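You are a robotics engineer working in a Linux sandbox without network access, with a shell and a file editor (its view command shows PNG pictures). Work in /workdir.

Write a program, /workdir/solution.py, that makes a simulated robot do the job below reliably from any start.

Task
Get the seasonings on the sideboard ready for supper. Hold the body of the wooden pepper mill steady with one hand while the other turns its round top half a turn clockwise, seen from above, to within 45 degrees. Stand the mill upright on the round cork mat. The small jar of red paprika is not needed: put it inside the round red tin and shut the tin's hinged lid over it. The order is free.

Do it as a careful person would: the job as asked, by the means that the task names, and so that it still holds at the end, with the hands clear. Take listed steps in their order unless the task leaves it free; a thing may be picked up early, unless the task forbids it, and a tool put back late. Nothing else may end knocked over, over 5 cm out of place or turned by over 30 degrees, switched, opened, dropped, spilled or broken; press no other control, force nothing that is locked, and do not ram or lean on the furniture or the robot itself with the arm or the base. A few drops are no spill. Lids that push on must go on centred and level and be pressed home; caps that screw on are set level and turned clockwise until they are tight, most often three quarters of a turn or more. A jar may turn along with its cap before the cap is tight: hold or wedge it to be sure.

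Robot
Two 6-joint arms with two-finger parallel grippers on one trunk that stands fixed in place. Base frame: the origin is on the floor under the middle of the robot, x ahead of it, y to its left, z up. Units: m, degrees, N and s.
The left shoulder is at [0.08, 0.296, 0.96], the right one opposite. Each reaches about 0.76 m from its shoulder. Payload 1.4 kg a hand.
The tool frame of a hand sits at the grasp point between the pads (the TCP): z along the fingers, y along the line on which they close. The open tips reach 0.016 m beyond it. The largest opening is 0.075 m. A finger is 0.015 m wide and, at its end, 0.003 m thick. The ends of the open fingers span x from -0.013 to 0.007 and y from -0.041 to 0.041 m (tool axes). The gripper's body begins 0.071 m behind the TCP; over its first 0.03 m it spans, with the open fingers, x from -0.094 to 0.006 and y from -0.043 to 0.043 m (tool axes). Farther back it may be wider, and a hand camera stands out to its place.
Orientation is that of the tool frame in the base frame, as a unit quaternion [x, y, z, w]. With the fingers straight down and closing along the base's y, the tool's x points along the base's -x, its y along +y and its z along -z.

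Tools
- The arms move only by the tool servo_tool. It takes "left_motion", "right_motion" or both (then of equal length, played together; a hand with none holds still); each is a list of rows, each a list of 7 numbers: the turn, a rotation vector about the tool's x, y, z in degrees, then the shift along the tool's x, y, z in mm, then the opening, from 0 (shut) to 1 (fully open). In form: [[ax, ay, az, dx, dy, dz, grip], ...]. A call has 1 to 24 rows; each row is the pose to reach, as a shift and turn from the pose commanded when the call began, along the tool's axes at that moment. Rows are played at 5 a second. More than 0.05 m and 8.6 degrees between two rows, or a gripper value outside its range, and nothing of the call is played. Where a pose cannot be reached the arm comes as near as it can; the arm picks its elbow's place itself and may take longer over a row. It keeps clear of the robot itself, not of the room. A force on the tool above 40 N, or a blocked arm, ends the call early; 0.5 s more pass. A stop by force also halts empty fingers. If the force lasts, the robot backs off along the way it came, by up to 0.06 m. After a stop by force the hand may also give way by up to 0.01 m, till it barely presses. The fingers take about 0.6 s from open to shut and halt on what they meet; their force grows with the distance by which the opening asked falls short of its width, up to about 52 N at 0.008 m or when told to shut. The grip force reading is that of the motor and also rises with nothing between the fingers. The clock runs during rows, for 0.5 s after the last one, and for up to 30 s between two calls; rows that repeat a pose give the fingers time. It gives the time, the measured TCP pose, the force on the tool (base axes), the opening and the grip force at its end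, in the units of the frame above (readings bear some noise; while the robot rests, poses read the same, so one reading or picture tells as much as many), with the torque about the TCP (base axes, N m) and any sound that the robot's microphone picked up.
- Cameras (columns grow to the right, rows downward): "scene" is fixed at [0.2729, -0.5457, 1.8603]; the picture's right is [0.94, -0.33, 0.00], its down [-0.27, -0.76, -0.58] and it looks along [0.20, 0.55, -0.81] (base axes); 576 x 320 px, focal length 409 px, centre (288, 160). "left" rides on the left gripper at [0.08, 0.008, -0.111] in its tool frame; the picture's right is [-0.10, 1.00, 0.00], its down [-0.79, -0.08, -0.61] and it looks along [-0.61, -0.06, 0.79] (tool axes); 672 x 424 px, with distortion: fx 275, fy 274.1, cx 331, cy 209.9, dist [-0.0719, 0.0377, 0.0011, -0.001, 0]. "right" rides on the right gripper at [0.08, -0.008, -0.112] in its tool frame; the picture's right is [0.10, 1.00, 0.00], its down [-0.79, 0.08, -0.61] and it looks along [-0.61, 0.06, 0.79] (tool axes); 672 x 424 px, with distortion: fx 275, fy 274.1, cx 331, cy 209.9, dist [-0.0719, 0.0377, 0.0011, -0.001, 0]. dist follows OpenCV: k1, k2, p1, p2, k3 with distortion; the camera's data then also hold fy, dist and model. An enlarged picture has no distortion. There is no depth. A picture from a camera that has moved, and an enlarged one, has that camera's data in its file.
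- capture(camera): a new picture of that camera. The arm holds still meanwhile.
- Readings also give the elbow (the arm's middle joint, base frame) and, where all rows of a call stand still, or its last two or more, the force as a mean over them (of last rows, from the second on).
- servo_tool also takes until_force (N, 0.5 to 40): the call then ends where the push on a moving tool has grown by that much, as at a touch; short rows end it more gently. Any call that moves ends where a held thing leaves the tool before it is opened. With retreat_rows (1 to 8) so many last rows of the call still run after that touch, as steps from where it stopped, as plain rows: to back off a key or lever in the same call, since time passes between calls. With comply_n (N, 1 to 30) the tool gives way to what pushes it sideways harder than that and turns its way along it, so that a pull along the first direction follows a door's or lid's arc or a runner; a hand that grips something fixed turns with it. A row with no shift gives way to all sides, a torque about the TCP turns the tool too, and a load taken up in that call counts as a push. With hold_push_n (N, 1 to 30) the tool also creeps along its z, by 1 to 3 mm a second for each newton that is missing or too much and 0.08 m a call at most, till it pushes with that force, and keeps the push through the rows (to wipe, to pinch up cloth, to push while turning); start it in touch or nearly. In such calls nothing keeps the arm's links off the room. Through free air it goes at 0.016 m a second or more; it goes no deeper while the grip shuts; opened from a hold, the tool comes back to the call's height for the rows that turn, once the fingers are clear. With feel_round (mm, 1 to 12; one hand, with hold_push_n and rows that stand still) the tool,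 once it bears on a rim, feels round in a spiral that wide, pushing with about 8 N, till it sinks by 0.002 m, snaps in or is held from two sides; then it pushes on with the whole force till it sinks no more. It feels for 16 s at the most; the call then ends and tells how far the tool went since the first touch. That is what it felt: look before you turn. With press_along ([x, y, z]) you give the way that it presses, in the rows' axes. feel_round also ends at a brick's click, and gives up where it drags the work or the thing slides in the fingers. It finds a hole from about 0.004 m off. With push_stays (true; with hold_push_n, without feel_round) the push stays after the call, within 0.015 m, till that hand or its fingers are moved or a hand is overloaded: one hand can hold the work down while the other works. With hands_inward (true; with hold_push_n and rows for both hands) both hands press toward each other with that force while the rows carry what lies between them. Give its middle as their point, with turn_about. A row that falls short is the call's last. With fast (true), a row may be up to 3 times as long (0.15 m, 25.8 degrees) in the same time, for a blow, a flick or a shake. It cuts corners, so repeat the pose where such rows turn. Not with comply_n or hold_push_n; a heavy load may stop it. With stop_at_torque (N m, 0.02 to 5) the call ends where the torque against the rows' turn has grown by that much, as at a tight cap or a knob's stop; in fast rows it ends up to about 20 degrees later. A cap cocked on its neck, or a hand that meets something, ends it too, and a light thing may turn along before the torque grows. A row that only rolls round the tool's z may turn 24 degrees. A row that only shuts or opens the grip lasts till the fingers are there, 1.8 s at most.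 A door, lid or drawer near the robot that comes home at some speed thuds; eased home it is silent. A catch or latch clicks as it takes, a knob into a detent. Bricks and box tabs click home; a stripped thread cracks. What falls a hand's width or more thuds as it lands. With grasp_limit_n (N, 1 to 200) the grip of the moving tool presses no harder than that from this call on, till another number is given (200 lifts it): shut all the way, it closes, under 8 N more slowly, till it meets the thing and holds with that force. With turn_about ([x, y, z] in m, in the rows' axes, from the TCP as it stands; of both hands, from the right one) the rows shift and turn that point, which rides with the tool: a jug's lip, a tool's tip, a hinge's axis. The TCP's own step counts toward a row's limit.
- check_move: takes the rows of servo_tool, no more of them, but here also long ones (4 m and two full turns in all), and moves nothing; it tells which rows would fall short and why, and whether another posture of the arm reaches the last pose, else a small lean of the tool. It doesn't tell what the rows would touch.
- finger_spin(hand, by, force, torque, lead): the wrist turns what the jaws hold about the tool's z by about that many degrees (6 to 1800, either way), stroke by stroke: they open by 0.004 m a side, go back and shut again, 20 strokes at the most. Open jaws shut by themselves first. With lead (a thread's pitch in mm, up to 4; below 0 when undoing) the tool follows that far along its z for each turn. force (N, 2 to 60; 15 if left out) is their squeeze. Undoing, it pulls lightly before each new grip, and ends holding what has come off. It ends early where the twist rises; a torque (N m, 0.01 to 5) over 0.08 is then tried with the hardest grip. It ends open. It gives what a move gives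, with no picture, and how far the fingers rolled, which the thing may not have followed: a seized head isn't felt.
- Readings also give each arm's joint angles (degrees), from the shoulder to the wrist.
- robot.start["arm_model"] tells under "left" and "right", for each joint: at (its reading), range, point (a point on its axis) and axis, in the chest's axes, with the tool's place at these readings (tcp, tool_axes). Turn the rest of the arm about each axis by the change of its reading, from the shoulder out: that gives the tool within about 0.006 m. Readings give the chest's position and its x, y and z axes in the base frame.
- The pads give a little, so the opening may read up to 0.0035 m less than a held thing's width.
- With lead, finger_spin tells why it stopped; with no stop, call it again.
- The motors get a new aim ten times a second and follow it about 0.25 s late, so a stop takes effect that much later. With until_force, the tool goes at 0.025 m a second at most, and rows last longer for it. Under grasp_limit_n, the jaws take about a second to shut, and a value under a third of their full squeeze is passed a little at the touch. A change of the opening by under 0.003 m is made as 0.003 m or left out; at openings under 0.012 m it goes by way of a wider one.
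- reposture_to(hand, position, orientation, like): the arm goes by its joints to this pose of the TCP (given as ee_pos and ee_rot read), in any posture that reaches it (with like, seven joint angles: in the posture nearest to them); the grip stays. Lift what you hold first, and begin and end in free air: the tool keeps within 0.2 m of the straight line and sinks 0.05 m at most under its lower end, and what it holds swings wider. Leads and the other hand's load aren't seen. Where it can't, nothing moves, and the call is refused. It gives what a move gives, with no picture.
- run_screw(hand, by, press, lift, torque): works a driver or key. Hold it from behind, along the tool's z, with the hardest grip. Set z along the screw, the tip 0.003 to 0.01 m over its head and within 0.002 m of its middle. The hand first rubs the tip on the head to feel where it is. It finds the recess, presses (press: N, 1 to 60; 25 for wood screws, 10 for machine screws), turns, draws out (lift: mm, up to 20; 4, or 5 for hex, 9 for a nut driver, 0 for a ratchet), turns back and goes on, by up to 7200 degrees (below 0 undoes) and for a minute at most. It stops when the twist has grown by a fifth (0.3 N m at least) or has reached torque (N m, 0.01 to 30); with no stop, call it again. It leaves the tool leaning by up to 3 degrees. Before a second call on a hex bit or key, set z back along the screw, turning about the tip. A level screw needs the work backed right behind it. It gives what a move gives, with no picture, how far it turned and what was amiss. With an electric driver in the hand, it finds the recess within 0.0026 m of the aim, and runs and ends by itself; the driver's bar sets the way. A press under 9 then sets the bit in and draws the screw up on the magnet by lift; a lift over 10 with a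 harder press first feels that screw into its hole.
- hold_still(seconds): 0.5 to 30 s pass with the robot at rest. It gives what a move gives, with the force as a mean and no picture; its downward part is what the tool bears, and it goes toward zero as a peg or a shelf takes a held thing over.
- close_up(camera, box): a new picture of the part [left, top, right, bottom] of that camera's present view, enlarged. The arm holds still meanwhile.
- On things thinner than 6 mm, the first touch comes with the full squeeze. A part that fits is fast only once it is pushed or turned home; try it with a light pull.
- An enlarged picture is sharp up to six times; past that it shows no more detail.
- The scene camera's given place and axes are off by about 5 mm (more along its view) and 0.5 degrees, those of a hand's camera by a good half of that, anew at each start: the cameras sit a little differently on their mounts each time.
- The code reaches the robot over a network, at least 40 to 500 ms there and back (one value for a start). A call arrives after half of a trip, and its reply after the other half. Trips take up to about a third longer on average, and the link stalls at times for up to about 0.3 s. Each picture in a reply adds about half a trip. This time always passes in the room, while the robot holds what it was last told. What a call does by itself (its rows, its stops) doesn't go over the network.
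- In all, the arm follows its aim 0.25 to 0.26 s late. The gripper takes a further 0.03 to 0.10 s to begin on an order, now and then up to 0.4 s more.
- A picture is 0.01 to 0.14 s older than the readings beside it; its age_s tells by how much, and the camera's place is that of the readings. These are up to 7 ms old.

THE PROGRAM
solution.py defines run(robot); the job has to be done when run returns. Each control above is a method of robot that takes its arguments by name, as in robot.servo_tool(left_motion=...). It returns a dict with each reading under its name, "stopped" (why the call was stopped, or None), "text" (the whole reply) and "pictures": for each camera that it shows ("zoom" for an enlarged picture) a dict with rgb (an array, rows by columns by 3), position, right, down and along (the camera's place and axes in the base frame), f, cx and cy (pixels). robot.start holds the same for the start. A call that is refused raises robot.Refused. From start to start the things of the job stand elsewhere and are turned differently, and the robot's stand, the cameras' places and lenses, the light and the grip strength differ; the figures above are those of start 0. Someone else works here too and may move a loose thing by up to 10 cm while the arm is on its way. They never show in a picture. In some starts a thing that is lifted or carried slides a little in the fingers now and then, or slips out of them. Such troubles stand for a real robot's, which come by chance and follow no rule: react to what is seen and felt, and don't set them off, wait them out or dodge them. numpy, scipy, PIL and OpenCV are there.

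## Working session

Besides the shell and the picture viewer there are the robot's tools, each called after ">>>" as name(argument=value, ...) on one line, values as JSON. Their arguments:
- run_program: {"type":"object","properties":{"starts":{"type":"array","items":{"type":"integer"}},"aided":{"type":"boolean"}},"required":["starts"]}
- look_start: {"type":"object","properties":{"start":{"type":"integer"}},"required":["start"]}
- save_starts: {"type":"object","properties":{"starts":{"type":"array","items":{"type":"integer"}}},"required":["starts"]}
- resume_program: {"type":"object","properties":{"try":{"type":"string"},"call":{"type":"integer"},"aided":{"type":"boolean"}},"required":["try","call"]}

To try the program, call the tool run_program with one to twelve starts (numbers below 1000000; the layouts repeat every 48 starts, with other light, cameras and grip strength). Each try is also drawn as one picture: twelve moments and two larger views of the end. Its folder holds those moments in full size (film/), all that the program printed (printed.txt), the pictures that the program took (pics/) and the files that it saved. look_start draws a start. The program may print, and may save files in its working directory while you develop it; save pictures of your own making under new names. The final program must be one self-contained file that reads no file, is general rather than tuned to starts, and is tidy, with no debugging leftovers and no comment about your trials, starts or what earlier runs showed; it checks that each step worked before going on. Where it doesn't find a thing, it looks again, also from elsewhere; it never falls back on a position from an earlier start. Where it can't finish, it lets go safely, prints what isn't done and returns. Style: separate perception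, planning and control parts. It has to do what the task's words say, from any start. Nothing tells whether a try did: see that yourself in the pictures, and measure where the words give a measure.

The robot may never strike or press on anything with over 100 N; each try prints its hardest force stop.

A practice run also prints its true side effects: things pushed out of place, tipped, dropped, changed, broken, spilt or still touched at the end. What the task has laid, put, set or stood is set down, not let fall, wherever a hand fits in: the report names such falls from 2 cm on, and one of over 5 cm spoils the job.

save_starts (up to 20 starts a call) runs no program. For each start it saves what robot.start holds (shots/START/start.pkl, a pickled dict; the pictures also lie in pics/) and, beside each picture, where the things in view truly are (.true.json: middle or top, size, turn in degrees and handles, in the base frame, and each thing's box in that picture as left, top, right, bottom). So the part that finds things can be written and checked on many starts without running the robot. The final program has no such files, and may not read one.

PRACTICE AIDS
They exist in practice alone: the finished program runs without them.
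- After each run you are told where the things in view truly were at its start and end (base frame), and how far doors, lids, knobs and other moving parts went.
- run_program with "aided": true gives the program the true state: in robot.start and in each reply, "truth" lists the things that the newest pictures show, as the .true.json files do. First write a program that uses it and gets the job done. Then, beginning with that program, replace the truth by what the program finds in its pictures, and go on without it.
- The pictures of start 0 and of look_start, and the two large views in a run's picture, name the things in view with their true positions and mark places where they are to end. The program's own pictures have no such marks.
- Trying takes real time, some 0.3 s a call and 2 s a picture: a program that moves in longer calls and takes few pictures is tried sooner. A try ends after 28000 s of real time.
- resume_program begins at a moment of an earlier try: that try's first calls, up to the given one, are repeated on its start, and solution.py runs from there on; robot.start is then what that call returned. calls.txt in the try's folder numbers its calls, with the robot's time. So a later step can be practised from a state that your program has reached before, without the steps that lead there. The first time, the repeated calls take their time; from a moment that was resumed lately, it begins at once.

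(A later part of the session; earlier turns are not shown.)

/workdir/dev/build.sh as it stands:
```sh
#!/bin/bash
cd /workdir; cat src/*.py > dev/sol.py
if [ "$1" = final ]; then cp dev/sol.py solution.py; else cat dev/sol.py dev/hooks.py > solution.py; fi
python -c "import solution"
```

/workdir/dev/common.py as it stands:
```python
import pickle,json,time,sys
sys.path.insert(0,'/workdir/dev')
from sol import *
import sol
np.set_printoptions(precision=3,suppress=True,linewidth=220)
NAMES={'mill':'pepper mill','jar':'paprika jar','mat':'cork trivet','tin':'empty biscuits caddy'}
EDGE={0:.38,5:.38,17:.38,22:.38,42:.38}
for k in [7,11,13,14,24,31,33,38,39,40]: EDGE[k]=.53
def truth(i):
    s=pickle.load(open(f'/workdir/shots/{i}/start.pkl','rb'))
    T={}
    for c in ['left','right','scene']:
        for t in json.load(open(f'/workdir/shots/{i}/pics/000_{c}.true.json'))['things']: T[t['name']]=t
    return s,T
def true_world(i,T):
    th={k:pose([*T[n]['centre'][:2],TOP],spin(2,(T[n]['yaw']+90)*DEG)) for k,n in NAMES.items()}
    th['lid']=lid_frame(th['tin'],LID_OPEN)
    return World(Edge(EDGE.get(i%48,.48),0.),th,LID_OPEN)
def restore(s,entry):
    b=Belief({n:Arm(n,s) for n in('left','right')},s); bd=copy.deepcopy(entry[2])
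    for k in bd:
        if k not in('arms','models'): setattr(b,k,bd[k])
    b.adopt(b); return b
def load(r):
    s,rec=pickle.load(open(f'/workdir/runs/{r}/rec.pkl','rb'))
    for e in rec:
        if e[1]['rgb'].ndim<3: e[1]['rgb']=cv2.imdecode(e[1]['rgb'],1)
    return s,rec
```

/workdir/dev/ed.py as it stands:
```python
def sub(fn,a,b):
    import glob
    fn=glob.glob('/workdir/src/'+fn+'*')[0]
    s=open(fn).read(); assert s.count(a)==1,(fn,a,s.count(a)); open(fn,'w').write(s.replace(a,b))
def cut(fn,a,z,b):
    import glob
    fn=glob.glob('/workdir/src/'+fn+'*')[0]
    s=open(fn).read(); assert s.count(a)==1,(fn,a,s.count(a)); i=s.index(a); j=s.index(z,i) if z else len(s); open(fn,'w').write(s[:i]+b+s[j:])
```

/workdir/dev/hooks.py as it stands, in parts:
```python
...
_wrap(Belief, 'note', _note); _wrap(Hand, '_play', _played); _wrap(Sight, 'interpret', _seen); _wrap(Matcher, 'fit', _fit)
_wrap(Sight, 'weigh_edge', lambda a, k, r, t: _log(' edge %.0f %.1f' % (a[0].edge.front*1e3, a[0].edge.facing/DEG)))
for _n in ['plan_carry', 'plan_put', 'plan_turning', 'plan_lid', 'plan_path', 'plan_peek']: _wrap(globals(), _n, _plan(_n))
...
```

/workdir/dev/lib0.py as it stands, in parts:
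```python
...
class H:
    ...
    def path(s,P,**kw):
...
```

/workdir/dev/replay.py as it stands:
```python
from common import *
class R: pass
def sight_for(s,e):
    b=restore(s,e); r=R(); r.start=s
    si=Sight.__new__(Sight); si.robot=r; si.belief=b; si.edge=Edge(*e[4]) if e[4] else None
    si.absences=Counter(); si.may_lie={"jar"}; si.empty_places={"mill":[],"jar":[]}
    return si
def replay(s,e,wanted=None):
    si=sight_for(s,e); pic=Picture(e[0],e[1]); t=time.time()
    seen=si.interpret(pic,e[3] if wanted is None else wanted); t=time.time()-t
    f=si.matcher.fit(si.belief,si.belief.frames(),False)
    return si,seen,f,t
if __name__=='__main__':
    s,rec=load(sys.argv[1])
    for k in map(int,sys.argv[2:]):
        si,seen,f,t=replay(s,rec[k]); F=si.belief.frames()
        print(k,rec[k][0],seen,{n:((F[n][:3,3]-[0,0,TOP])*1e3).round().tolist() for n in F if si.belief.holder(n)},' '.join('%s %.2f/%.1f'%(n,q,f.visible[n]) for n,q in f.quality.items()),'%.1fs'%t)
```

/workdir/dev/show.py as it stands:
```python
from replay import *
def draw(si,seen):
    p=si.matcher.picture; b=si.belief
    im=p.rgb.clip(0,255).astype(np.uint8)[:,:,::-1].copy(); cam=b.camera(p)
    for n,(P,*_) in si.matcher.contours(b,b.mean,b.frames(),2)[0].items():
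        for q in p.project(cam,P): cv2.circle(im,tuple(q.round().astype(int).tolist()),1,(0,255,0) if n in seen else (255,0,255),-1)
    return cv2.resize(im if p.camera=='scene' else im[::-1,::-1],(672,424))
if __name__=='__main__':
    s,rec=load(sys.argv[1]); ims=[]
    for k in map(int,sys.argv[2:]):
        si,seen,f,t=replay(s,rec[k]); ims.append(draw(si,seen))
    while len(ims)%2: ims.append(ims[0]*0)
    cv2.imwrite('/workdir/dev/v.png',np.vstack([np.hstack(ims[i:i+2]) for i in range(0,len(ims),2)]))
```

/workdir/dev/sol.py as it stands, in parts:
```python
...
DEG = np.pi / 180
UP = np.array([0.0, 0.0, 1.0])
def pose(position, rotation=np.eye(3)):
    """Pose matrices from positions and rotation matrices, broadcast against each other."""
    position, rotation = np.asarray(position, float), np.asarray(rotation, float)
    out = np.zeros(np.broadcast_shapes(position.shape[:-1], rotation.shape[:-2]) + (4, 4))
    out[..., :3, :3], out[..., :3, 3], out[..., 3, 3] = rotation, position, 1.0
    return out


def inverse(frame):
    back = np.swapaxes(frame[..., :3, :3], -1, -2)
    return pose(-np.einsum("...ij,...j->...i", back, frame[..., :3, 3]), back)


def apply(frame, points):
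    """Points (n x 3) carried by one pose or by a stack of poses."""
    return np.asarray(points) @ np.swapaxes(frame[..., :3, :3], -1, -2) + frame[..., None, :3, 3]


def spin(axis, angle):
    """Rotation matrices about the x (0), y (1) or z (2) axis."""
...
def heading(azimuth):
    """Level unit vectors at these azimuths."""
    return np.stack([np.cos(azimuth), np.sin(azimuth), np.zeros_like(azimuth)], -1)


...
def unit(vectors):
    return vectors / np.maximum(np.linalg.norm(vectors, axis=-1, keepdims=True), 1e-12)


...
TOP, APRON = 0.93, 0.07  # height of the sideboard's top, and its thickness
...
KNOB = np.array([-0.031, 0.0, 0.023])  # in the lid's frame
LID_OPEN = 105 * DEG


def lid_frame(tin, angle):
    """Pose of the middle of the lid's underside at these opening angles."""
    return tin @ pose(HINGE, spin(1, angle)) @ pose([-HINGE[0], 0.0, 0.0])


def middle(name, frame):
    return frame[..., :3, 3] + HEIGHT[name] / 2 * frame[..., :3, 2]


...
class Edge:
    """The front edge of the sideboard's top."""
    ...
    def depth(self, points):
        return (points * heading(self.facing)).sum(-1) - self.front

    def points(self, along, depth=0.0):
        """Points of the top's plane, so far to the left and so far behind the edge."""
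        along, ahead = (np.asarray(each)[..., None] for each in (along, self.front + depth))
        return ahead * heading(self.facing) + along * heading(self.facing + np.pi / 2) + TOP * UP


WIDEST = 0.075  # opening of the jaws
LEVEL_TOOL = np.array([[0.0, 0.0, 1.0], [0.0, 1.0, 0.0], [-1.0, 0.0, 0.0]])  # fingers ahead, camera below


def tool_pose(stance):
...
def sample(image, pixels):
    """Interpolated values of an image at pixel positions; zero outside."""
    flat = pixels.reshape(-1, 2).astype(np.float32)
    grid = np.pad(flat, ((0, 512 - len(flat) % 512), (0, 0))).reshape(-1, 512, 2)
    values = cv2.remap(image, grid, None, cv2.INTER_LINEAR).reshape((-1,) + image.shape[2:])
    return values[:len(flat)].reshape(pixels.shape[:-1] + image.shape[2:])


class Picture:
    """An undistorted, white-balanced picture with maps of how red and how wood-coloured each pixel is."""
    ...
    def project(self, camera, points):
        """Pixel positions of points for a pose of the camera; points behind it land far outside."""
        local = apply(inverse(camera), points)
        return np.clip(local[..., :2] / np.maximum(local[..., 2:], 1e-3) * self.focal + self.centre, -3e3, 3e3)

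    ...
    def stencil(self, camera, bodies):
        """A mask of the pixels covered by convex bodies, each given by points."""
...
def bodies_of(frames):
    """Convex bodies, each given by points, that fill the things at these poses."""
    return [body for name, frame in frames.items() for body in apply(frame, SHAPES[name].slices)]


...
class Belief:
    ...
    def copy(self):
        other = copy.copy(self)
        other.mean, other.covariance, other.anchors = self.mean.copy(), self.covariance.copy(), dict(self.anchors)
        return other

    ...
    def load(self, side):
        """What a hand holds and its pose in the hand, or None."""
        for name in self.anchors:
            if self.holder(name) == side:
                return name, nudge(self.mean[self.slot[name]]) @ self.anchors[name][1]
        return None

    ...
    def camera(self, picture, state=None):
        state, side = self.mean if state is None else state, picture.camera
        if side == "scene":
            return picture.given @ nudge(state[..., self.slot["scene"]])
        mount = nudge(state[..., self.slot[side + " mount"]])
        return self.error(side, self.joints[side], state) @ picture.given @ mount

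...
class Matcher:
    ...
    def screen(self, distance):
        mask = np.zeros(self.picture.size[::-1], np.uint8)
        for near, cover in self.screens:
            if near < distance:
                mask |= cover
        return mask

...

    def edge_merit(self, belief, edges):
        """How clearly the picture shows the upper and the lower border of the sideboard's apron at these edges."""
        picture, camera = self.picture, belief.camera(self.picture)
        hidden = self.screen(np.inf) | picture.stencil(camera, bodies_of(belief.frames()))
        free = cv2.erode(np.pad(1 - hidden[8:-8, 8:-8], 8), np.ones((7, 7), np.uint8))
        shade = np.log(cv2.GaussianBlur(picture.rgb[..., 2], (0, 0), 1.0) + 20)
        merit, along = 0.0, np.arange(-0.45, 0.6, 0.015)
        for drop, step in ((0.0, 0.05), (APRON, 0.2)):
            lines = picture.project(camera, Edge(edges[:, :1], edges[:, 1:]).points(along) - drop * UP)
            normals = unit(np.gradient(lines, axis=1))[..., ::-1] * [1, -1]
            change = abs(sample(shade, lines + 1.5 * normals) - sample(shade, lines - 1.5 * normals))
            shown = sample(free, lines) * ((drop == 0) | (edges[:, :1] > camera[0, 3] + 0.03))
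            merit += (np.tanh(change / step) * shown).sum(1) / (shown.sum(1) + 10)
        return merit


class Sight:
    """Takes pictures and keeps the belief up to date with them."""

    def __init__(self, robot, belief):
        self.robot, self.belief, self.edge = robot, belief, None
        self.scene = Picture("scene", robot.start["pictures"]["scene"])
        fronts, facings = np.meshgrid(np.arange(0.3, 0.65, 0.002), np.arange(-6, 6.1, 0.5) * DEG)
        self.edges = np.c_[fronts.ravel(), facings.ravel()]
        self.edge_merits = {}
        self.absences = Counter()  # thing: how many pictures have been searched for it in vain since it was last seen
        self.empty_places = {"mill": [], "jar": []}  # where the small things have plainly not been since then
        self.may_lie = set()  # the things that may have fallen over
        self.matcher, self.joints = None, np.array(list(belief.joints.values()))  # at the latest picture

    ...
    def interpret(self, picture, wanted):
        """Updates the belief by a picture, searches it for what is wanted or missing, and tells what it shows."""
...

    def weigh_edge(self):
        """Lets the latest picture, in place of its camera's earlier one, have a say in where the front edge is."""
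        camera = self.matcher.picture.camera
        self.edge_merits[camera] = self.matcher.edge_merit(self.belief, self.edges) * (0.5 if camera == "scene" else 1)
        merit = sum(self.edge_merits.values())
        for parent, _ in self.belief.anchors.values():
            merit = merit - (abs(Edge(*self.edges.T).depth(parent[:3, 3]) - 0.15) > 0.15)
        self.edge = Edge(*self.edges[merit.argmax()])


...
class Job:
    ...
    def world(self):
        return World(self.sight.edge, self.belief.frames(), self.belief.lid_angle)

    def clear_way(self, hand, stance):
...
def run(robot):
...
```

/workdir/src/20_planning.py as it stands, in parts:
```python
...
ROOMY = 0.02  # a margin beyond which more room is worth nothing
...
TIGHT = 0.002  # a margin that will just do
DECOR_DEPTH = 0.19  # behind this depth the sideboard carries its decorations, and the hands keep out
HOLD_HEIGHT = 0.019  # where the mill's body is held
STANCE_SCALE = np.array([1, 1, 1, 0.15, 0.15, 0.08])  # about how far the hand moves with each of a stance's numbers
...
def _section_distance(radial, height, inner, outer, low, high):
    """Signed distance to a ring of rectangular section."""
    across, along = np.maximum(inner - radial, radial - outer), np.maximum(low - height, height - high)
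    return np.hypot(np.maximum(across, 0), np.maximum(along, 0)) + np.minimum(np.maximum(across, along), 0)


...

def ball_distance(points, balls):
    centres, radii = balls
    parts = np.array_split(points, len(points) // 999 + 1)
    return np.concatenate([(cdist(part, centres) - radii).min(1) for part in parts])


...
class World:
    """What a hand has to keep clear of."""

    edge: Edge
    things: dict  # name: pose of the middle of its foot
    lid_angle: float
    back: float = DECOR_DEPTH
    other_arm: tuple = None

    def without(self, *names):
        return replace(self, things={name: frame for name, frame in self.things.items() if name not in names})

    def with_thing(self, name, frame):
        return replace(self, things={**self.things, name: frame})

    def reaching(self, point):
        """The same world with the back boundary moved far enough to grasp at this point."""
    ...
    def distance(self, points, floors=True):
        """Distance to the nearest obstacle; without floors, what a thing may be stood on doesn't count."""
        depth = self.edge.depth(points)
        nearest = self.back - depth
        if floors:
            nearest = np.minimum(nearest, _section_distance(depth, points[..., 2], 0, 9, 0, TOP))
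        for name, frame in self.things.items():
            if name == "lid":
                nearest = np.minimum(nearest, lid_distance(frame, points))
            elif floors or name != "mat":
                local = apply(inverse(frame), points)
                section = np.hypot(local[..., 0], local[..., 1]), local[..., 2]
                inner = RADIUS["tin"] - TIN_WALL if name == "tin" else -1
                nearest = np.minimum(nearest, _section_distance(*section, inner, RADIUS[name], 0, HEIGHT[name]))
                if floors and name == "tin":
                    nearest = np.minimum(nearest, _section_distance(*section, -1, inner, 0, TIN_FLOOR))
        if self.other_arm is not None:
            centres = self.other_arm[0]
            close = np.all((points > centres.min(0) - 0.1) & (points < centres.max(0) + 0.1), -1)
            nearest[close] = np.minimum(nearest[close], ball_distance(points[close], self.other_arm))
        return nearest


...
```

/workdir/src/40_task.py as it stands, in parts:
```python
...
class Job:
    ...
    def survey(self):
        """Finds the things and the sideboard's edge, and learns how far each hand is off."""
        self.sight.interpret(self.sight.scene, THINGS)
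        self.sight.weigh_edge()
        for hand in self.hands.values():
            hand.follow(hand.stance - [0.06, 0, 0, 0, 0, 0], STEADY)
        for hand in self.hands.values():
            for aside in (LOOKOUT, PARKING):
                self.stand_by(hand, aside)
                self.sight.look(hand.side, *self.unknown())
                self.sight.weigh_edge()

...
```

```bash
cd /workdir/dev; export OMP_NUM_THREADS=1; python - <<'EOF'
from common import *
import collections
D=collections.defaultdict(list); REF={}
for i in range(48):
    s,T=truth(i)
    ref=None
    for n,off in [('wine cooler dial',(0,0)),('flared glass vase',(0.235,-0.597)),('wire bottle carrier',(0.305,-0.282)),('radio volume dial',(0.25,0.045)),('bunch of twigs',(0.253,-0.288))]:
        if n in T and ref is None: ref=np.array(T[n]['centre'][:2])-off
    REF[i]=None if ref is None else (ref-[0.035,0.457]).round(3).tolist()
    print(i,REF[i],end='; ')
    if ref is None: continue
    for n,t in T.items():
        if n not in NAMES.values() and 'mill' not in n and 'caddy' not in n: D[n].append((np.r_[np.array(t['centre'][:2])-(ref-[0.035,0.457]),t['centre'][2]].round(3).tolist(),t.get('size'),t.get('yaw'),t.get('foot_top_z')))
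print()
for n,v in D.items(): print(n,len(v),collections.Counter(map(str,v)).most_common(2))
json.dump(REF,open('ref.json','w'))
EOF
python show.py 025_start310 1 2 3 4 43 44
```

```text
0 [0.38, 0.0]; 1 [0.48, 0.05]; 2 [0.48, -0.0]; 3 [0.48, -0.05]; 4 [0.48, 0.1]; 5 [0.38, 0.0]; 6 [0.48, 0.0]; 7 [0.53, 0.05]; 8 [0.48, 0.0]; 9 None; 10 [0.48, 0.1]; 11 [0.53, 0.05]; 12 [0.48, 0.1]; 13 [0.53, 0.0]; 14 [0.53, -0.0]; 15 [0.48, 0.05]; 16 [0.48, 0.05]; 17 [0.38, 0.0]; 18 [0.48, 0.1]; 19 [0.48, 0.05]; 20 [0.48, 0.05]; 21 [0.48, 0.0]; 22 [0.38, 0.0]; 23 [0.48, 0.0]; 24 None; 25 [0.48, 0.0]; 26 [0.48, -0.0]; 27 [0.48, 0.05]; 28 [0.48, 0.0]; 29 None; 30 None; 31 [0.53, -0.0]; 32 [0.48, 0.1]; 33 [0.53, 0.05]; 34 [0.48, -0.1]; 35 [0.48, -0.05]; 36 [0.48, -0.1]; 37 None; 38 [0.53, 0.0]; 39 [0.53, -0.05]; 40 [0.53, 0.05]; 41 [0.48, 0.0]; 42 [0.38, 0.0]; 43 None; 44 None; 45 [0.48, 0.05]; 46 [0.48, 0.05]; 47 [0.48, -0.05]; 
wine cooler dial 34 [('([0.035, 0.457, 0.812], None, None, None)', 34)]
wire bottle carrier 9 [('([0.34, 0.175, 1.104], [0.244, 0.164, 0.348], -90.0, [0.93, 1.278])', 9)]
flared glass vase 16 [('([0.27, -0.14, 1.03], [0.15, 0.143, 0.201], -90.0, [0.93, 1.131])', 16)]
radio volume dial 7 [('([0.285, 0.502, 1.045], None, None, None)', 7)]
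```

View /workdir/dev/v.png

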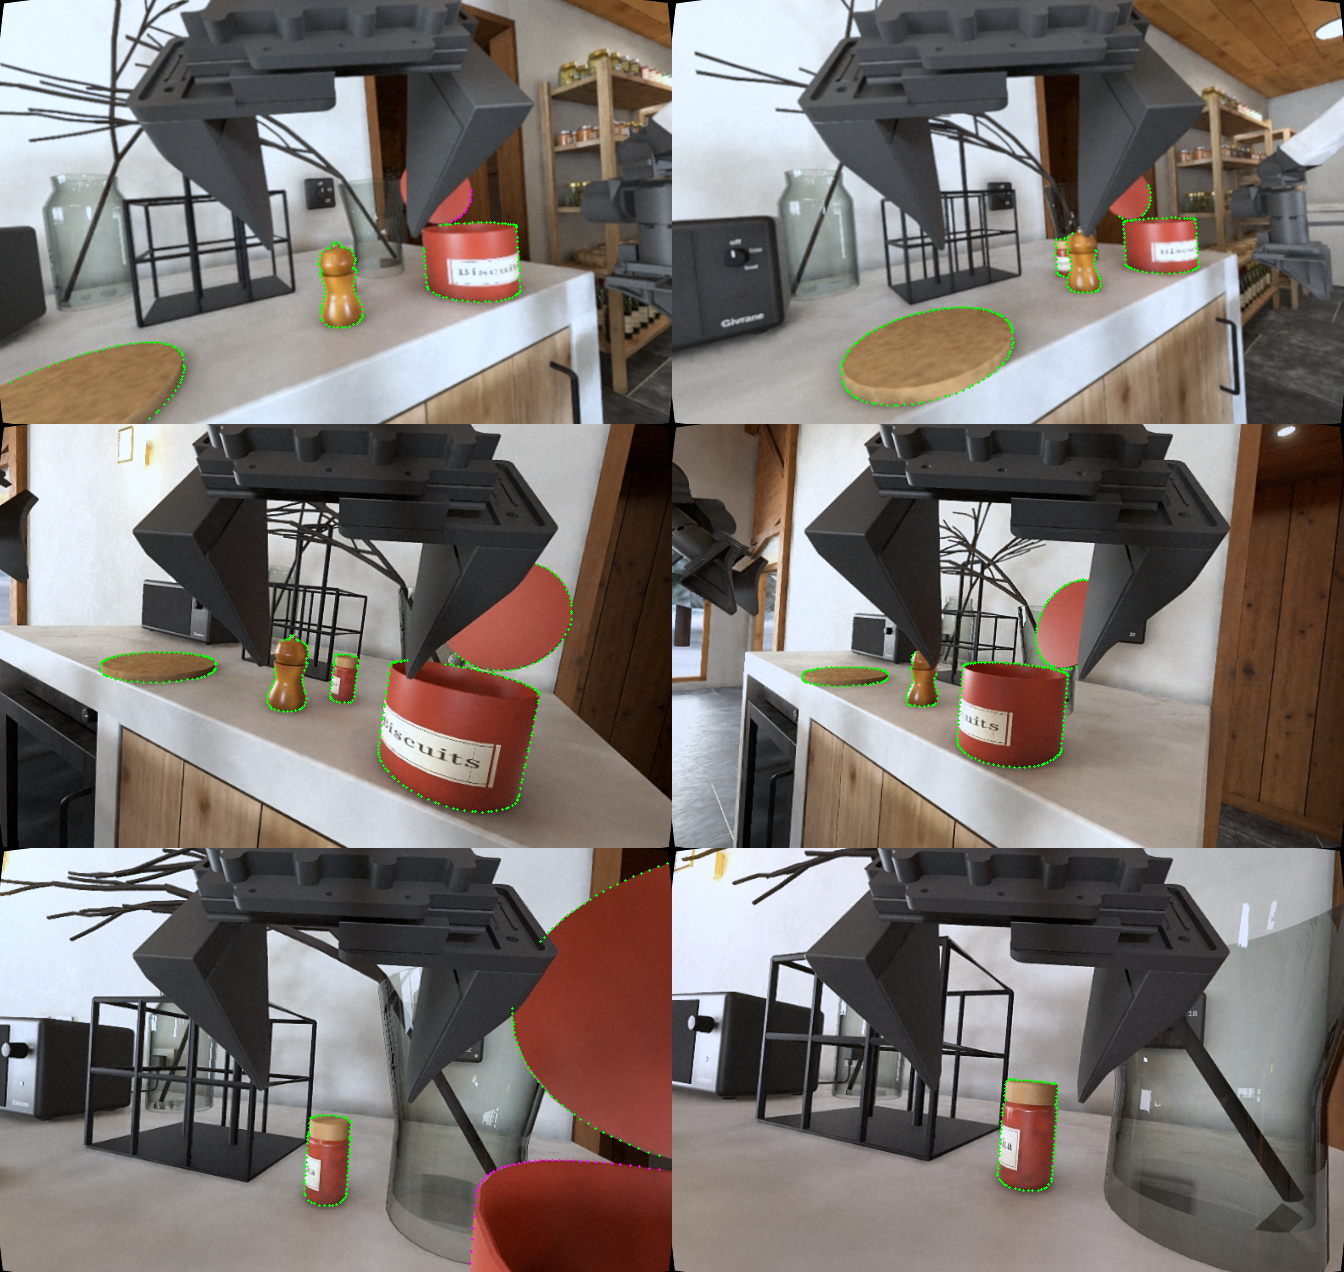

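```bash
cd /workdir/dev; export OMP_NUM_THREADS=1; cat > decor.py <<'EOF'
from replay import *
REF={int(k):v for k,v in json.load(open('/workdir/dev/ref.json')).items()}
def box(lo,hi):
    L=[]
    for ax in range(3):
        o=[a for a in range(3) if a!=ax]
        for u in (lo,hi):
            for v in (lo,hi):
                p=np.zeros((30,3)); p[:,ax]=np.linspace(lo[ax],hi[ax],30); p[:,o[0]]=u[o[0]]; p[:,o[1]]=v[o[1]]; L.append(p)
    return np.concatenate(L)
def overlay(run,k,ims):
    s,rec=load(run); si,seen,f,t=replay(s,rec[k]); p=si.matcher.picture; b=si.belief; cam=b.camera(p)
    ref=REF[int(run.split('start')[1])%48]; o=np.array([ref[0]+.002,ref[1],TOP])
    im=p.rgb.clip(0,255).astype(np.uint8)[:,:,::-1].copy()
    ring=heading(np.arange(60)*6*DEG)
    vase=np.concatenate([r*ring+[.27,-.14,h] for r,h in [(.058,0),(.058,.04),(.056,.08),(.06,.12),(.075,.2)]])
    for P,c in [(vase,(0,255,0)),(box([.258,.053,0],[.422,.297,.19]),(0,0,255)),(box([.285,.45,0],[.42,.72,.16]),(255,0,0)),(box([.19,-.09,.21],[.40,.5,.45]),(0,200,255))]:
        for q in p.project(cam,P+o): cv2.circle(im,tuple(q.round().astype(int).tolist()),1,c,-1)
    ims.append(cv2.resize(im if p.camera=='scene' else im[::-1,::-1],(672,424)))
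if __name__=='__main__':
    ims=[]
    for a in sys.argv[1:]:
        r,k=a.split(':'); overlay(r,int(k),ims)
    while len(ims)%2: ims.append(ims[0]*0)
    cv2.imwrite('/workdir/dev/v.png',np.vstack([np.hstack(ims[i:i+2]) for i in range(0,len(ims),2)]))
EOF
python decor.py 025_start310:1 025_start310:3 025_start310:43 025_start310:17 025_start310:0 025_start295:0
```

```text
(no output)
```

View /workdir/dev/v.png

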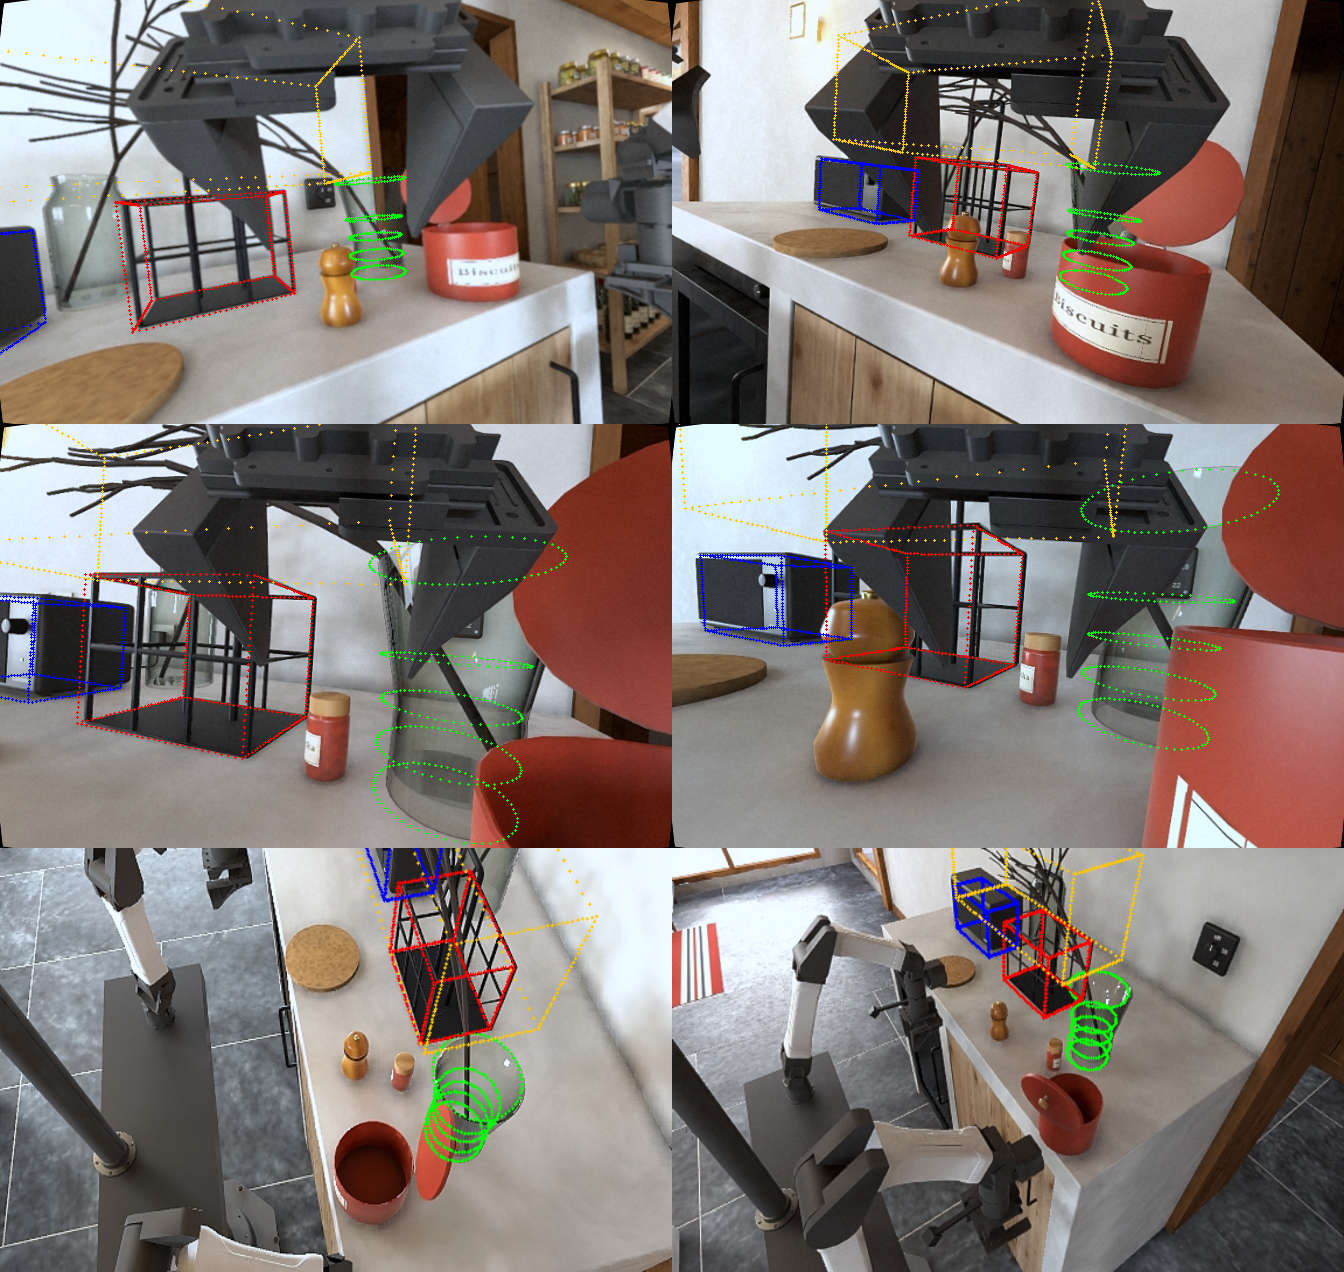

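```bash
cd /workdir; cat > /tmp/e3.py <<'EOF'
import sys; sys.path.insert(0,'/workdir/dev')
from ed import *
sub('05','''LID_OPEN = 105 * DEG

''','''LID_OPEN = 105 * DEG
# The decorations, in a frame whose x points to the back and whose origin lies under the wire carrier's middle.
CARRIER_DEPTH = 0.34  # how far behind the front edge that is
CARRIER = np.array([(-0.082, -0.122, 0.0), (0.082, 0.122, 0.35)])  # opposite corners, as for the radio and the twigs
RADIO = np.array([(-0.07, 0.275, 0.0), (0.1, 0.545, 0.16)])
TWIGS = np.array([(-0.12, -0.275, 0.21), (0.1, 0.325, 0.5)])
VASE_FOOT, VASE_OUTLINE = np.array([-0.07, -0.315, 0.0]), np.array([(0.054, 0.0), (0.053, 0.09), (0.074, 0.2)])

''')
sub('05','''        return ahead * heading(self.facing) + along * heading(self.facing + np.pi / 2) + TOP * UP

''','''        return ahead * heading(self.facing) + along * heading(self.facing + np.pi / 2) + TOP * UP

    def decor_frames(self, along):
        """The decorations' frame, for these places of the wire carrier along the edge."""
        return pose(self.points(along, CARRIER_DEPTH), spin(2, self.facing))

''')
cut('10','    def edge_merit(self, belief, edges):','class Sight:','''    def backdrop(self, belief):
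        """The picture's shades, and a mask of where neither the robot nor a thing of the job is in the way."""
        hidden = self.screen(np.inf) | self.picture.stencil(belief.camera(self.picture), bodies_of(belief.frames()))
        free = cv2.erode(np.pad(1 - hidden[8:-8, 8:-8], 8), np.ones((7, 7), np.uint8))
        return np.log(cv2.GaussianBlur(self.picture.rgb[..., 2], (0, 0), 1.0) + 20), free

    def edge_merit(self, belief, edges):
        """How clearly the picture shows the upper and the lower border of the sideboard's apron at these edges."""
        picture, camera, (shade, free) = self.picture, belief.camera(self.picture), self.backdrop(belief)
        merit, along = 0.0, np.arange(-0.45, 0.6, 0.015)
        for drop, step in ((0.0, 0.05), (APRON, 0.2)):
            lines = picture.project(camera, Edge(edges[:, :1], edges[:, 1:]).points(along) - drop * UP)
            normals = unit(np.gradient(lines, axis=1))[..., ::-1] * [1, -1]
            change = abs(sample(shade, lines + 1.5 * normals) - sample(shade, lines - 1.5 * normals))
            shown = sample(free, lines) * ((drop == 0) | (edges[:, :1] > camera[0, 3] + 0.03))
            merit += (np.tanh(change / step) * shown).sum(1) / (shown.sum(1) + 10)
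        return merit

    def decor_merit(self, belief, frames):
        """How clearly the picture shows the wire carrier's dark base for these frames of the decorations."""
        camera, (shade, free) = belief.camera(self.picture), self.backdrop(belief)
        rays = heading(np.arange(60) * 6 * DEG)
        border = rays / abs(rays / CARRIER[1]).max(1, keepdims=True)
        inner, outer = (self.picture.project(camera, apply(frames, border * size)) for size in (0.9, 1.1))
        shown = sample(free, inner) * sample(free, outer)
        return (np.tanh(sample(shade, outer) - sample(shade, inner)) * shown).mean(1)


''')
sub('10','''        self.edge_merits = {}
''','''        self.edge_merits = {}
        self.decor, self.decor_places, self.decor_merits = None, np.arange(-0.2, 0.55, 0.003), 0.0
        self.lone_view = None  # the direction from which a newly found tin has been seen, until there is a second
''')
cut('10','    def weigh_edge(self):',None,'''    def weigh_sideboard(self):
        """Lets the latest picture have a say in where the sideboard's front edge and its decorations are."""
        camera = self.matcher.picture.camera
        self.edge_merits[camera] = self.matcher.edge_merit(self.belief, self.edges) * (0.5 if camera == "scene" else 1)
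        merit = sum(self.edge_merits.values())
        for parent, _ in self.belief.anchors.values():
            merit = merit - (abs(Edge(*self.edges.T).depth(parent[:3, 3]) - 0.15) > 0.15)
        self.edge = Edge(*self.edges[merit.argmax()])
        frames = self.edge.decor_frames(self.decor_places)
        self.decor_merits += self.matcher.decor_merit(self.belief, frames)
        self.decor = frames[self.decor_merits.argmax()]


''')
import re
s=open('/workdir/src/40_task.py').read().replace('weigh_edge','weigh_sideboard'); open('/workdir/src/40_task.py','w').write(s)
s=open('/workdir/dev/hooks.py').read().replace("'weigh_edge'","'weigh_sideboard'").replace("' edge %.0f %.1f' % (a[0].edge.front*1e3, a[0].edge.facing/DEG)","' edge %.0f %.1f decor %.0f (%.2f)' % (a[0].edge.front*1e3, a[0].edge.facing/DEG, a[0].decor[1, 3]*1e3, a[0].decor_merits.max())"); open('/workdir/dev/hooks.py','w').write(s)
s=open('/workdir/dev/replay.py').read().replace("si.absences=Counter();","si.lone_view=None; si.absences=Counter();"); open('/workdir/dev/replay.py','w').write(s)
EOF
python /tmp/e3.py && dev/build.sh; cd dev; export OMP_NUM_THREADS=1; cat > decor2.py <<'EOF'
from decor import *
import glob,os
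runs=[os.path.basename(d) for d in sorted(glob.glob('/workdir/runs/02[01245]_*')) if os.path.exists(d+'/rec.pkl')]
for r in runs[int(sys.argv[1])::2]:
    s,rec=pickle.load(open(f'/workdir/runs/{r}/rec.pkl','rb')); rec=rec[:5]
    for e in rec:
        if e[1]['rgb'].ndim<3: e[1]['rgb']=cv2.imdecode(e[1]['rgb'],1)
    rb=R(); rb.start=s; b=restore(s,rec[0]); si=Sight(rb,b); each=[]
    for e in rec:
        si.belief=restore(s,e); si.interpret(Picture(e[0],e[1]),e[3]); m0=np.copy(si.decor_merits); si.weigh_sideboard(); m=si.decor_merits-m0
        each.append('%.0f(%.2f)'%(si.decor_places[m.argmax()]*1e3,m.max()))
    ref=REF[int(r.split('start')[1])%48]; m=si.decor_merits; far=abs(si.decor_places-si.decor_places[m.argmax()])>.04
    print(r,'err',None if ref is None else ((si.decor[:2,3]-[ref[0]+.34,ref[1]+.175])*1e3).round(),'y %.0f'%(si.decor[1,3]*1e3),'merit %.2f / %.2f'%(m.max(),m[far].max()),*each,flush=True)
EOF
(python decor2.py 0 > /tmp/d0 & python decor2.py 1 > /tmp/d1; wait); sort /tmp/d0 /tmp/d1
```

```text
020_start147 err [ 2. -1.] y 124 merit 1.91 / 1.06 121(0.68) 130(0.48) 124(0.48) 124(0.26) 124(0.06)
020_start150 err [2. 0.] y 175 merit 1.37 / 0.79 187(0.40) 175(0.25) 172(0.38) 172(0.23) 178(0.20)
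020_start151 err [6. 4.] y 229 merit 1.72 / 1.14 244(0.64) 238(0.36) 226(0.50) 223(0.24) 238(0.14)
020_start152 err [-2.  7.] y 182 merit 1.45 / 0.90 181(0.73) 157(0.25) 175(0.42) 217(0.09) 538(0.04)
020_start153 err None y 124 merit 1.54 / 0.79 124(0.62) 130(0.33) 121(0.29) 118(0.25) 115(0.11)
020_start154 err [ 0. -7.] y 268 merit 1.51 / 0.84 265(0.64) 265(0.38) 271(0.44) 277(0.08) 325(0.02)
020_start155 err [ 4. -2.] y 223 merit 2.03 / 1.23 220(0.75) 238(0.46) 226(0.55) 232(0.25) 250(0.09)
020_start157 err [ 0. -9.] y 166 merit 1.61 / 0.88 160(0.64) 178(0.28) 172(0.29) 169(0.30) 175(0.18)
020_start160 err [ 2. -2.] y 223 merit 0.98 / 0.51 223(0.14) 214(0.27) 223(0.31) 223(0.23) 202(0.05)
020_start164 err [0. 7.] y 232 merit 1.66 / 1.04 238(0.68) 235(0.34) 229(0.50) 220(0.17) 241(0.07)
020_start175 err [-0.  4.] y 179 merit 1.63 / 0.85 187(0.52) 193(0.51) 187(0.53) -59(0.08) 190(0.09)
020_start177 err [ 6. -2.] y 223 merit 1.34 / 0.76 226(0.53) 220(0.33) 217(0.39) 217(0.14) 34(0.06)
021_start193 err [2. 4.] y 229 merit 1.69 / 0.92 226(0.66) 226(0.36) 232(0.41) 229(0.21) 229(0.10)
021_start204 err [ 4. -5.] y 270 merit 1.70 / 0.96 274(0.74) 274(0.37) 283(0.47) 277(0.12) 307(0.07)
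021_start209 err [4. 6.] y 181 merit 1.66 / 1.05 172(0.70) 163(0.33) 175(0.49) 169(0.14) 178(0.05)
021_start214 err [ 2. -3.] y 172 merit 1.52 / 0.84 178(0.52) 172(0.45) 169(0.48) 88(0.05) 148(0.05)
021_start216 err None y 118 merit 1.60 / 0.89 112(0.68) 118(0.36) 130(0.33) 94(0.18) 127(0.20)
021_start218 err [4. 0.] y 175 merit 1.74 / 0.98 166(0.55) 190(0.30) 187(0.49) 172(0.27) 178(0.25)
021_start220 err [ 0. -3.] y 172 merit 0.61 / 0.29 -200(-0.00) 172(0.17) 172(0.38) 166(0.14) 175(0.07)
021_start227 err [2. 5.] y 130 merit 1.74 / 1.11 142(0.43) 133(0.46) 121(0.47) 124(0.29) 133(0.27)
021_start229 err None y 168 merit 1.79 / 1.01 169(0.60) 187(0.44) 175(0.45) 169(0.21) 190(0.14)
021_start230 err [0. 6.] y 181 merit 1.70 / 0.93 181(0.54) 181(0.27) 178(0.45) 172(0.31) 181(0.16)
021_start232 err [2. 1.] y 226 merit 1.75 / 1.02 226(0.73) 229(0.41) 226(0.51) 226(0.10) 31(0.05)
021_start235 err None y 178 merit 1.85 / 1.07 178(0.72) 166(0.31) 178(0.40) 172(0.27) 181(0.19)
022_start209 err [4. 3.] y 178 merit 1.65 / 1.02 172(0.70) 163(0.33) 169(0.46) 169(0.14) 187(0.05)
022_start218 err [4. 0.] y 175 merit 1.74 / 0.99 166(0.55) 190(0.29) 184(0.49) 175(0.26) 178(0.26)
022_start235 err None y 178 merit 1.87 / 1.09 178(0.72) 169(0.31) 178(0.42) 172(0.28) 184(0.18)
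022_start240 err [-2.  6.] y 181 merit 1.47 / 0.78 178(0.46) 187(0.28) 187(0.42) 190(0.24) 193(0.16)
022_start244 err [ 2. -1.] y 274 merit 1.33 / 0.82 271(0.16) 265(0.38) 277(0.52) 277(0.22) 283(0.12)
022_start254 err [2. 0.] y 175 merit 1.63 / 0.92 175(0.68) 184(0.24) 169(0.41) 169(0.22) 175(0.12)
022_start255 err [ 6. -2.] y 223 merit 1.69 / 0.91 226(0.51) 211(0.21) 223(0.48) 226(0.34) 229(0.19)
022_start258 err [0. 5.] y 280 merit 1.82 / 1.01 289(0.66) 277(0.43) 277(0.48) 277(0.26) 301(0.08)
022_start261 err [2. 6.] y 181 merit 1.48 / 0.83 181(0.69) 181(0.34) 181(0.34) 172(0.14) -29(0.07)
022_start263 err [ 2. -1.] y 174 merit 1.81 / 0.97 175(0.63) 190(0.37) 184(0.50) 175(0.32) 532(0.05)
022_start265 err [ 0. -3.] y 172 merit 1.58 / 1.03 160(0.62) 187(0.27) 175(0.39) 172(0.27) 175(0.10)
022_start267 err [ 2. -2.] y 223 merit 1.85 / 1.08 223(0.77) 226(0.27) 220(0.50) 214(0.16) 232(0.19)
024_start269 err None y 181 merit 1.40 / 0.78 181(0.34) 178(0.33) 181(0.38) 175(0.27) 187(0.10)
024_start270 err None y 182 merit 1.67 / 1.00 169(0.72) 181(0.27) 172(0.36) 172(0.24) 145(0.11)
024_start272 err [2. 3.] y 278 merit 1.66 / 0.94 271(0.59) 283(0.35) 286(0.59) 271(0.21) 301(0.06)
024_start274 err [4. 4.] y 79 merit 1.99 / 1.09 82(0.78) 79(0.33) 70(0.44) 73(0.33) 79(0.14)
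024_start276 err [0. 7.] y 82 merit 1.94 / 0.98 79(0.71) 85(0.47) 79(0.42) 82(0.27) 91(0.08)
024_start279 err [-2.  8.] y 133 merit 1.81 / 0.94 139(0.69) 139(0.40) 127(0.34) 127(0.23) 130(0.29)
024_start281 err [  2. -12.] y 163 merit 1.71 / 1.14 157(0.78) 178(0.35) 172(0.42) 178(0.25) 184(0.07)
024_start282 err [4. 6.] y 181 merit 1.70 / 1.05 181(0.72) 178(0.34) 181(0.38) 172(0.14) 175(0.16)
024_start284 err None y 172 merit 1.77 / 1.01 181(0.70) 169(0.39) 172(0.44) 178(0.21) 157(0.07)
024_start285 err [-4.  7.] y 232 merit 1.61 / 0.85 241(0.66) 229(0.33) 226(0.50) 226(0.20) 520(0.02)
024_start286 err [4. 4.] y 229 merit 1.49 / 0.94 229(0.64) 220(0.29) 232(0.46) 241(0.12) 523(0.04)
024_start287 err [2. 8.] y 133 merit 1.47 / 0.78 133(0.32) 136(0.33) 127(0.44) 130(0.22) 133(0.22)
025_start290 err [-2.  3.] y 178 merit 1.59 / 1.03 181(0.59) 184(0.32) 178(0.45) 166(0.28) -29(0.05)
025_start295 err [ 6. -4.] y 221 merit 1.83 / 1.06 229(0.59) 226(0.32) 226(0.53) 229(0.26) 244(0.15)
025_start299 err [ 4. -4.] y 221 merit 1.82 / 1.05 226(0.71) 226(0.37) 232(0.46) 238(0.24) 262(0.07)
025_start302 err [2. 6.] y 181 merit 1.61 / 1.00 190(0.62) 178(0.32) 181(0.47) 169(0.20) 178(0.12)
025_start305 err [6. 0.] y 175 merit 0.88 / 0.67 103(0.26) 166(0.25) 175(0.42) 169(0.16) 193(0.06)
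025_start310 err [ 4. -3.] y 172 merit 1.59 / 1.01 169(0.63) 166(0.43) 178(0.47) 73(0.07) 178(0.06)
025_start312 err None y 130 merit 1.63 / 0.92 133(0.66) 127(0.36) 130(0.33) 115(0.14) 127(0.20)
025_start314 err [2. 9.] y 184 merit 2.06 / 1.16 181(0.77) 169(0.28) 184(0.46) 178(0.28) 187(0.29)
025_start320 err [-0.  3.] y 278 merit 1.49 / 0.89 280(0.52) 277(0.29) 271(0.53) 271(0.18) 292(0.05)
025_start321 err [ 8. -7.] y 218 merit 1.02 / 0.64 151(0.21) 232(0.39) 226(0.48) 226(0.16) 43(0.06)
025_start328 err [ 4. -5.] y 220 merit 1.73 / 1.03 217(0.73) 220(0.41) 223(0.53) 223(0.08) 31(0.04)
025_start331 err None y 169 merit 1.71 / 1.15 160(0.67) 169(0.35) 181(0.45) 175(0.25) 178(0.16)
```

```bash
cd /workdir; cat > /tmp/e4.py <<'EOF'
import sys; sys.path.insert(0,'/workdir/dev')
from ed import *
sub('20','''DECOR_DEPTH = 0.19  # behind this depth the sideboard carries its decorations, and the hands keep out
''','''DECOR_DEPTH = 0.19  # behind this depth stand the decorations, and the hands go there only to reach a thing
''')
sub('20','''def ball_distance(points, balls):''','''def decor_distance(decor, points):
    local = apply(inverse(decor), points)
    radial = np.linalg.norm((local - VASE_FOOT)[..., :2], axis=-1) - np.interp(local[..., 2], *VASE_OUTLINE.T[::-1])
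    nearest = _section_distance(radial, local[..., 2], -1, 0, 0, VASE_OUTLINE[-1, 1])
    for low, high in (CARRIER, RADIO, TWIGS):
        gaps = np.maximum(low - local, local - high)
        nearest = np.minimum(nearest, np.linalg.norm(np.maximum(gaps, 0), axis=-1) + np.minimum(gaps.max(-1), 0))
    return nearest


def ball_distance(points, balls):''')
sub('20','''    lid_angle: float
    back: float = DECOR_DEPTH
''','''    lid_angle: float
    decor: np.ndarray  # the decorations' frame
    back: float = DECOR_DEPTH
''')
sub('20','''        nearest = self.back - depth
        if floors:''','''        nearest, deep = self.back - depth, depth > DECOR_DEPTH - 2 * ROOMY
        nearest[deep] = np.minimum(nearest[deep], decor_distance(self.decor, points[deep]))
        if floors:''')
sub('40','''        return World(self.sight.edge, self.belief.frames(), self.belief.lid_angle)
''','''        return World(self.sight.edge, self.belief.frames(), self.belief.lid_angle, self.sight.decor)
''')
sub('10','''for size in (0.9, 1.1))''','''for size in (0.92, 1.08))''')
s=open('/workdir/dev/common.py').read().replace("    return World(Edge(EDGE.get(i%48,.48),0.),th,LID_OPEN)","    e=Edge(EDGE.get(i%48,.48),0.)\n    return World(e,th,LID_OPEN,e.decor_frames(.175+OFFSET[i%48]))").replace("def truth(i):","OFFSET={int(k):v[1] if v else {24:-.05,9:-.05}.get(int(k),0.) for k,v in json.load(open('/workdir/dev/ref.json')).items()}\ndef truth(i):")
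open('/workdir/dev/common.py','w').write(s)
EOF
python /tmp/e4.py && dev/build.sh; cd dev; cat study12.py | head -60; ls
```

```text
from study11 import *
for i in map(int,sys.argv[2:]):
    s,T=truth(i); rng=np.random.default_rng(i+100*int(sys.argv[1])); w=fallen(true_world(i,T),rng)
    if w is None: continue
    j=job(s,w); t=time.time(); f=w.things['jar']; goal=Goal("tin",.03,.05,.012,True)
    leg,p=j.route('jar',goal); o=' %s %5.1f'%(p.arm.name[0],p.margin*1e3)
    if leg is not goal:
        e=tool_pose(p.chains['put'][-1])@seat(inverse(tool_pose(p.chains['pick'][1]))@f); az=np.arctan2(e[1,2],e[0,2])
        o+=' relay az %.0f lean %.0f %.1f'%(az/DEG,np.arcsin(e[2,2])/DEG,j.carry_plan(w.with_thing('jar',lying_pose('jar',leg.target,az)),'jar',goal).margin*1e3)
    g=inverse(tool_pose(p.chains['pick'][1]))@f
    print('%2d jar(%.0f,%.0f) az %4.0f |'%(i,*middle('jar',f)[:2]*1e3,np.arctan2(f[1,2],f[0,2])/DEG),o,'pick',(p.chains['pick'][1,3:]/DEG).round(),'skew %.0f open %.0f'%(np.arcsin(g[1,2])/DEG,p.chains['opening']*1e3),'%.0fs'%(time.time()-t),flush=True)
__pycache__
a.txt
b.txt
bench.py
build.sh
cam.py
common.py
decor.py
decor2.py
drop.py
e1.py
e10.py
e11.py
e2.py
e3.py
e4.py
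e5.py
e6.py
e7.py
e8.py
e9.py
ed.py
err.pkl
fit0.py
g1.py
g2.py
g3.py
g4.py
g5.py
g6.py
geo.py
hooks.py
lg.sh
lib0.py
lid1.py
m.png
mont.py
moves.py
ov.py
ov2.py
p1.py
p2.py
p3.py
p3_0.pkl
p3_1.pkl
p4.py
p5.py
p6.py
p7.py
p8.py
prof.py
r218.py
ref.json
reg020.txt
reg021.txt
reg1.py
reg2.py
reg3.py
replay.py
s2a.txt
s2b.txt
s3a.txt
s3b.txt
sheet.py
sheet0.png
sheet1.png
sheet2.png
sheet3.png
show.py
slides.py
sol.py
sol_frozen.py
strokes.py
study1.py
study10.py
study11.py
study12.py
study2.py
study3.py
study4.py
study5.py
study6.py
study7.py
study8.py
study9.py
t1.py
tab.py
tab2.py
tab3.py
unused.py
v.png
v2.png
yaw.py
```

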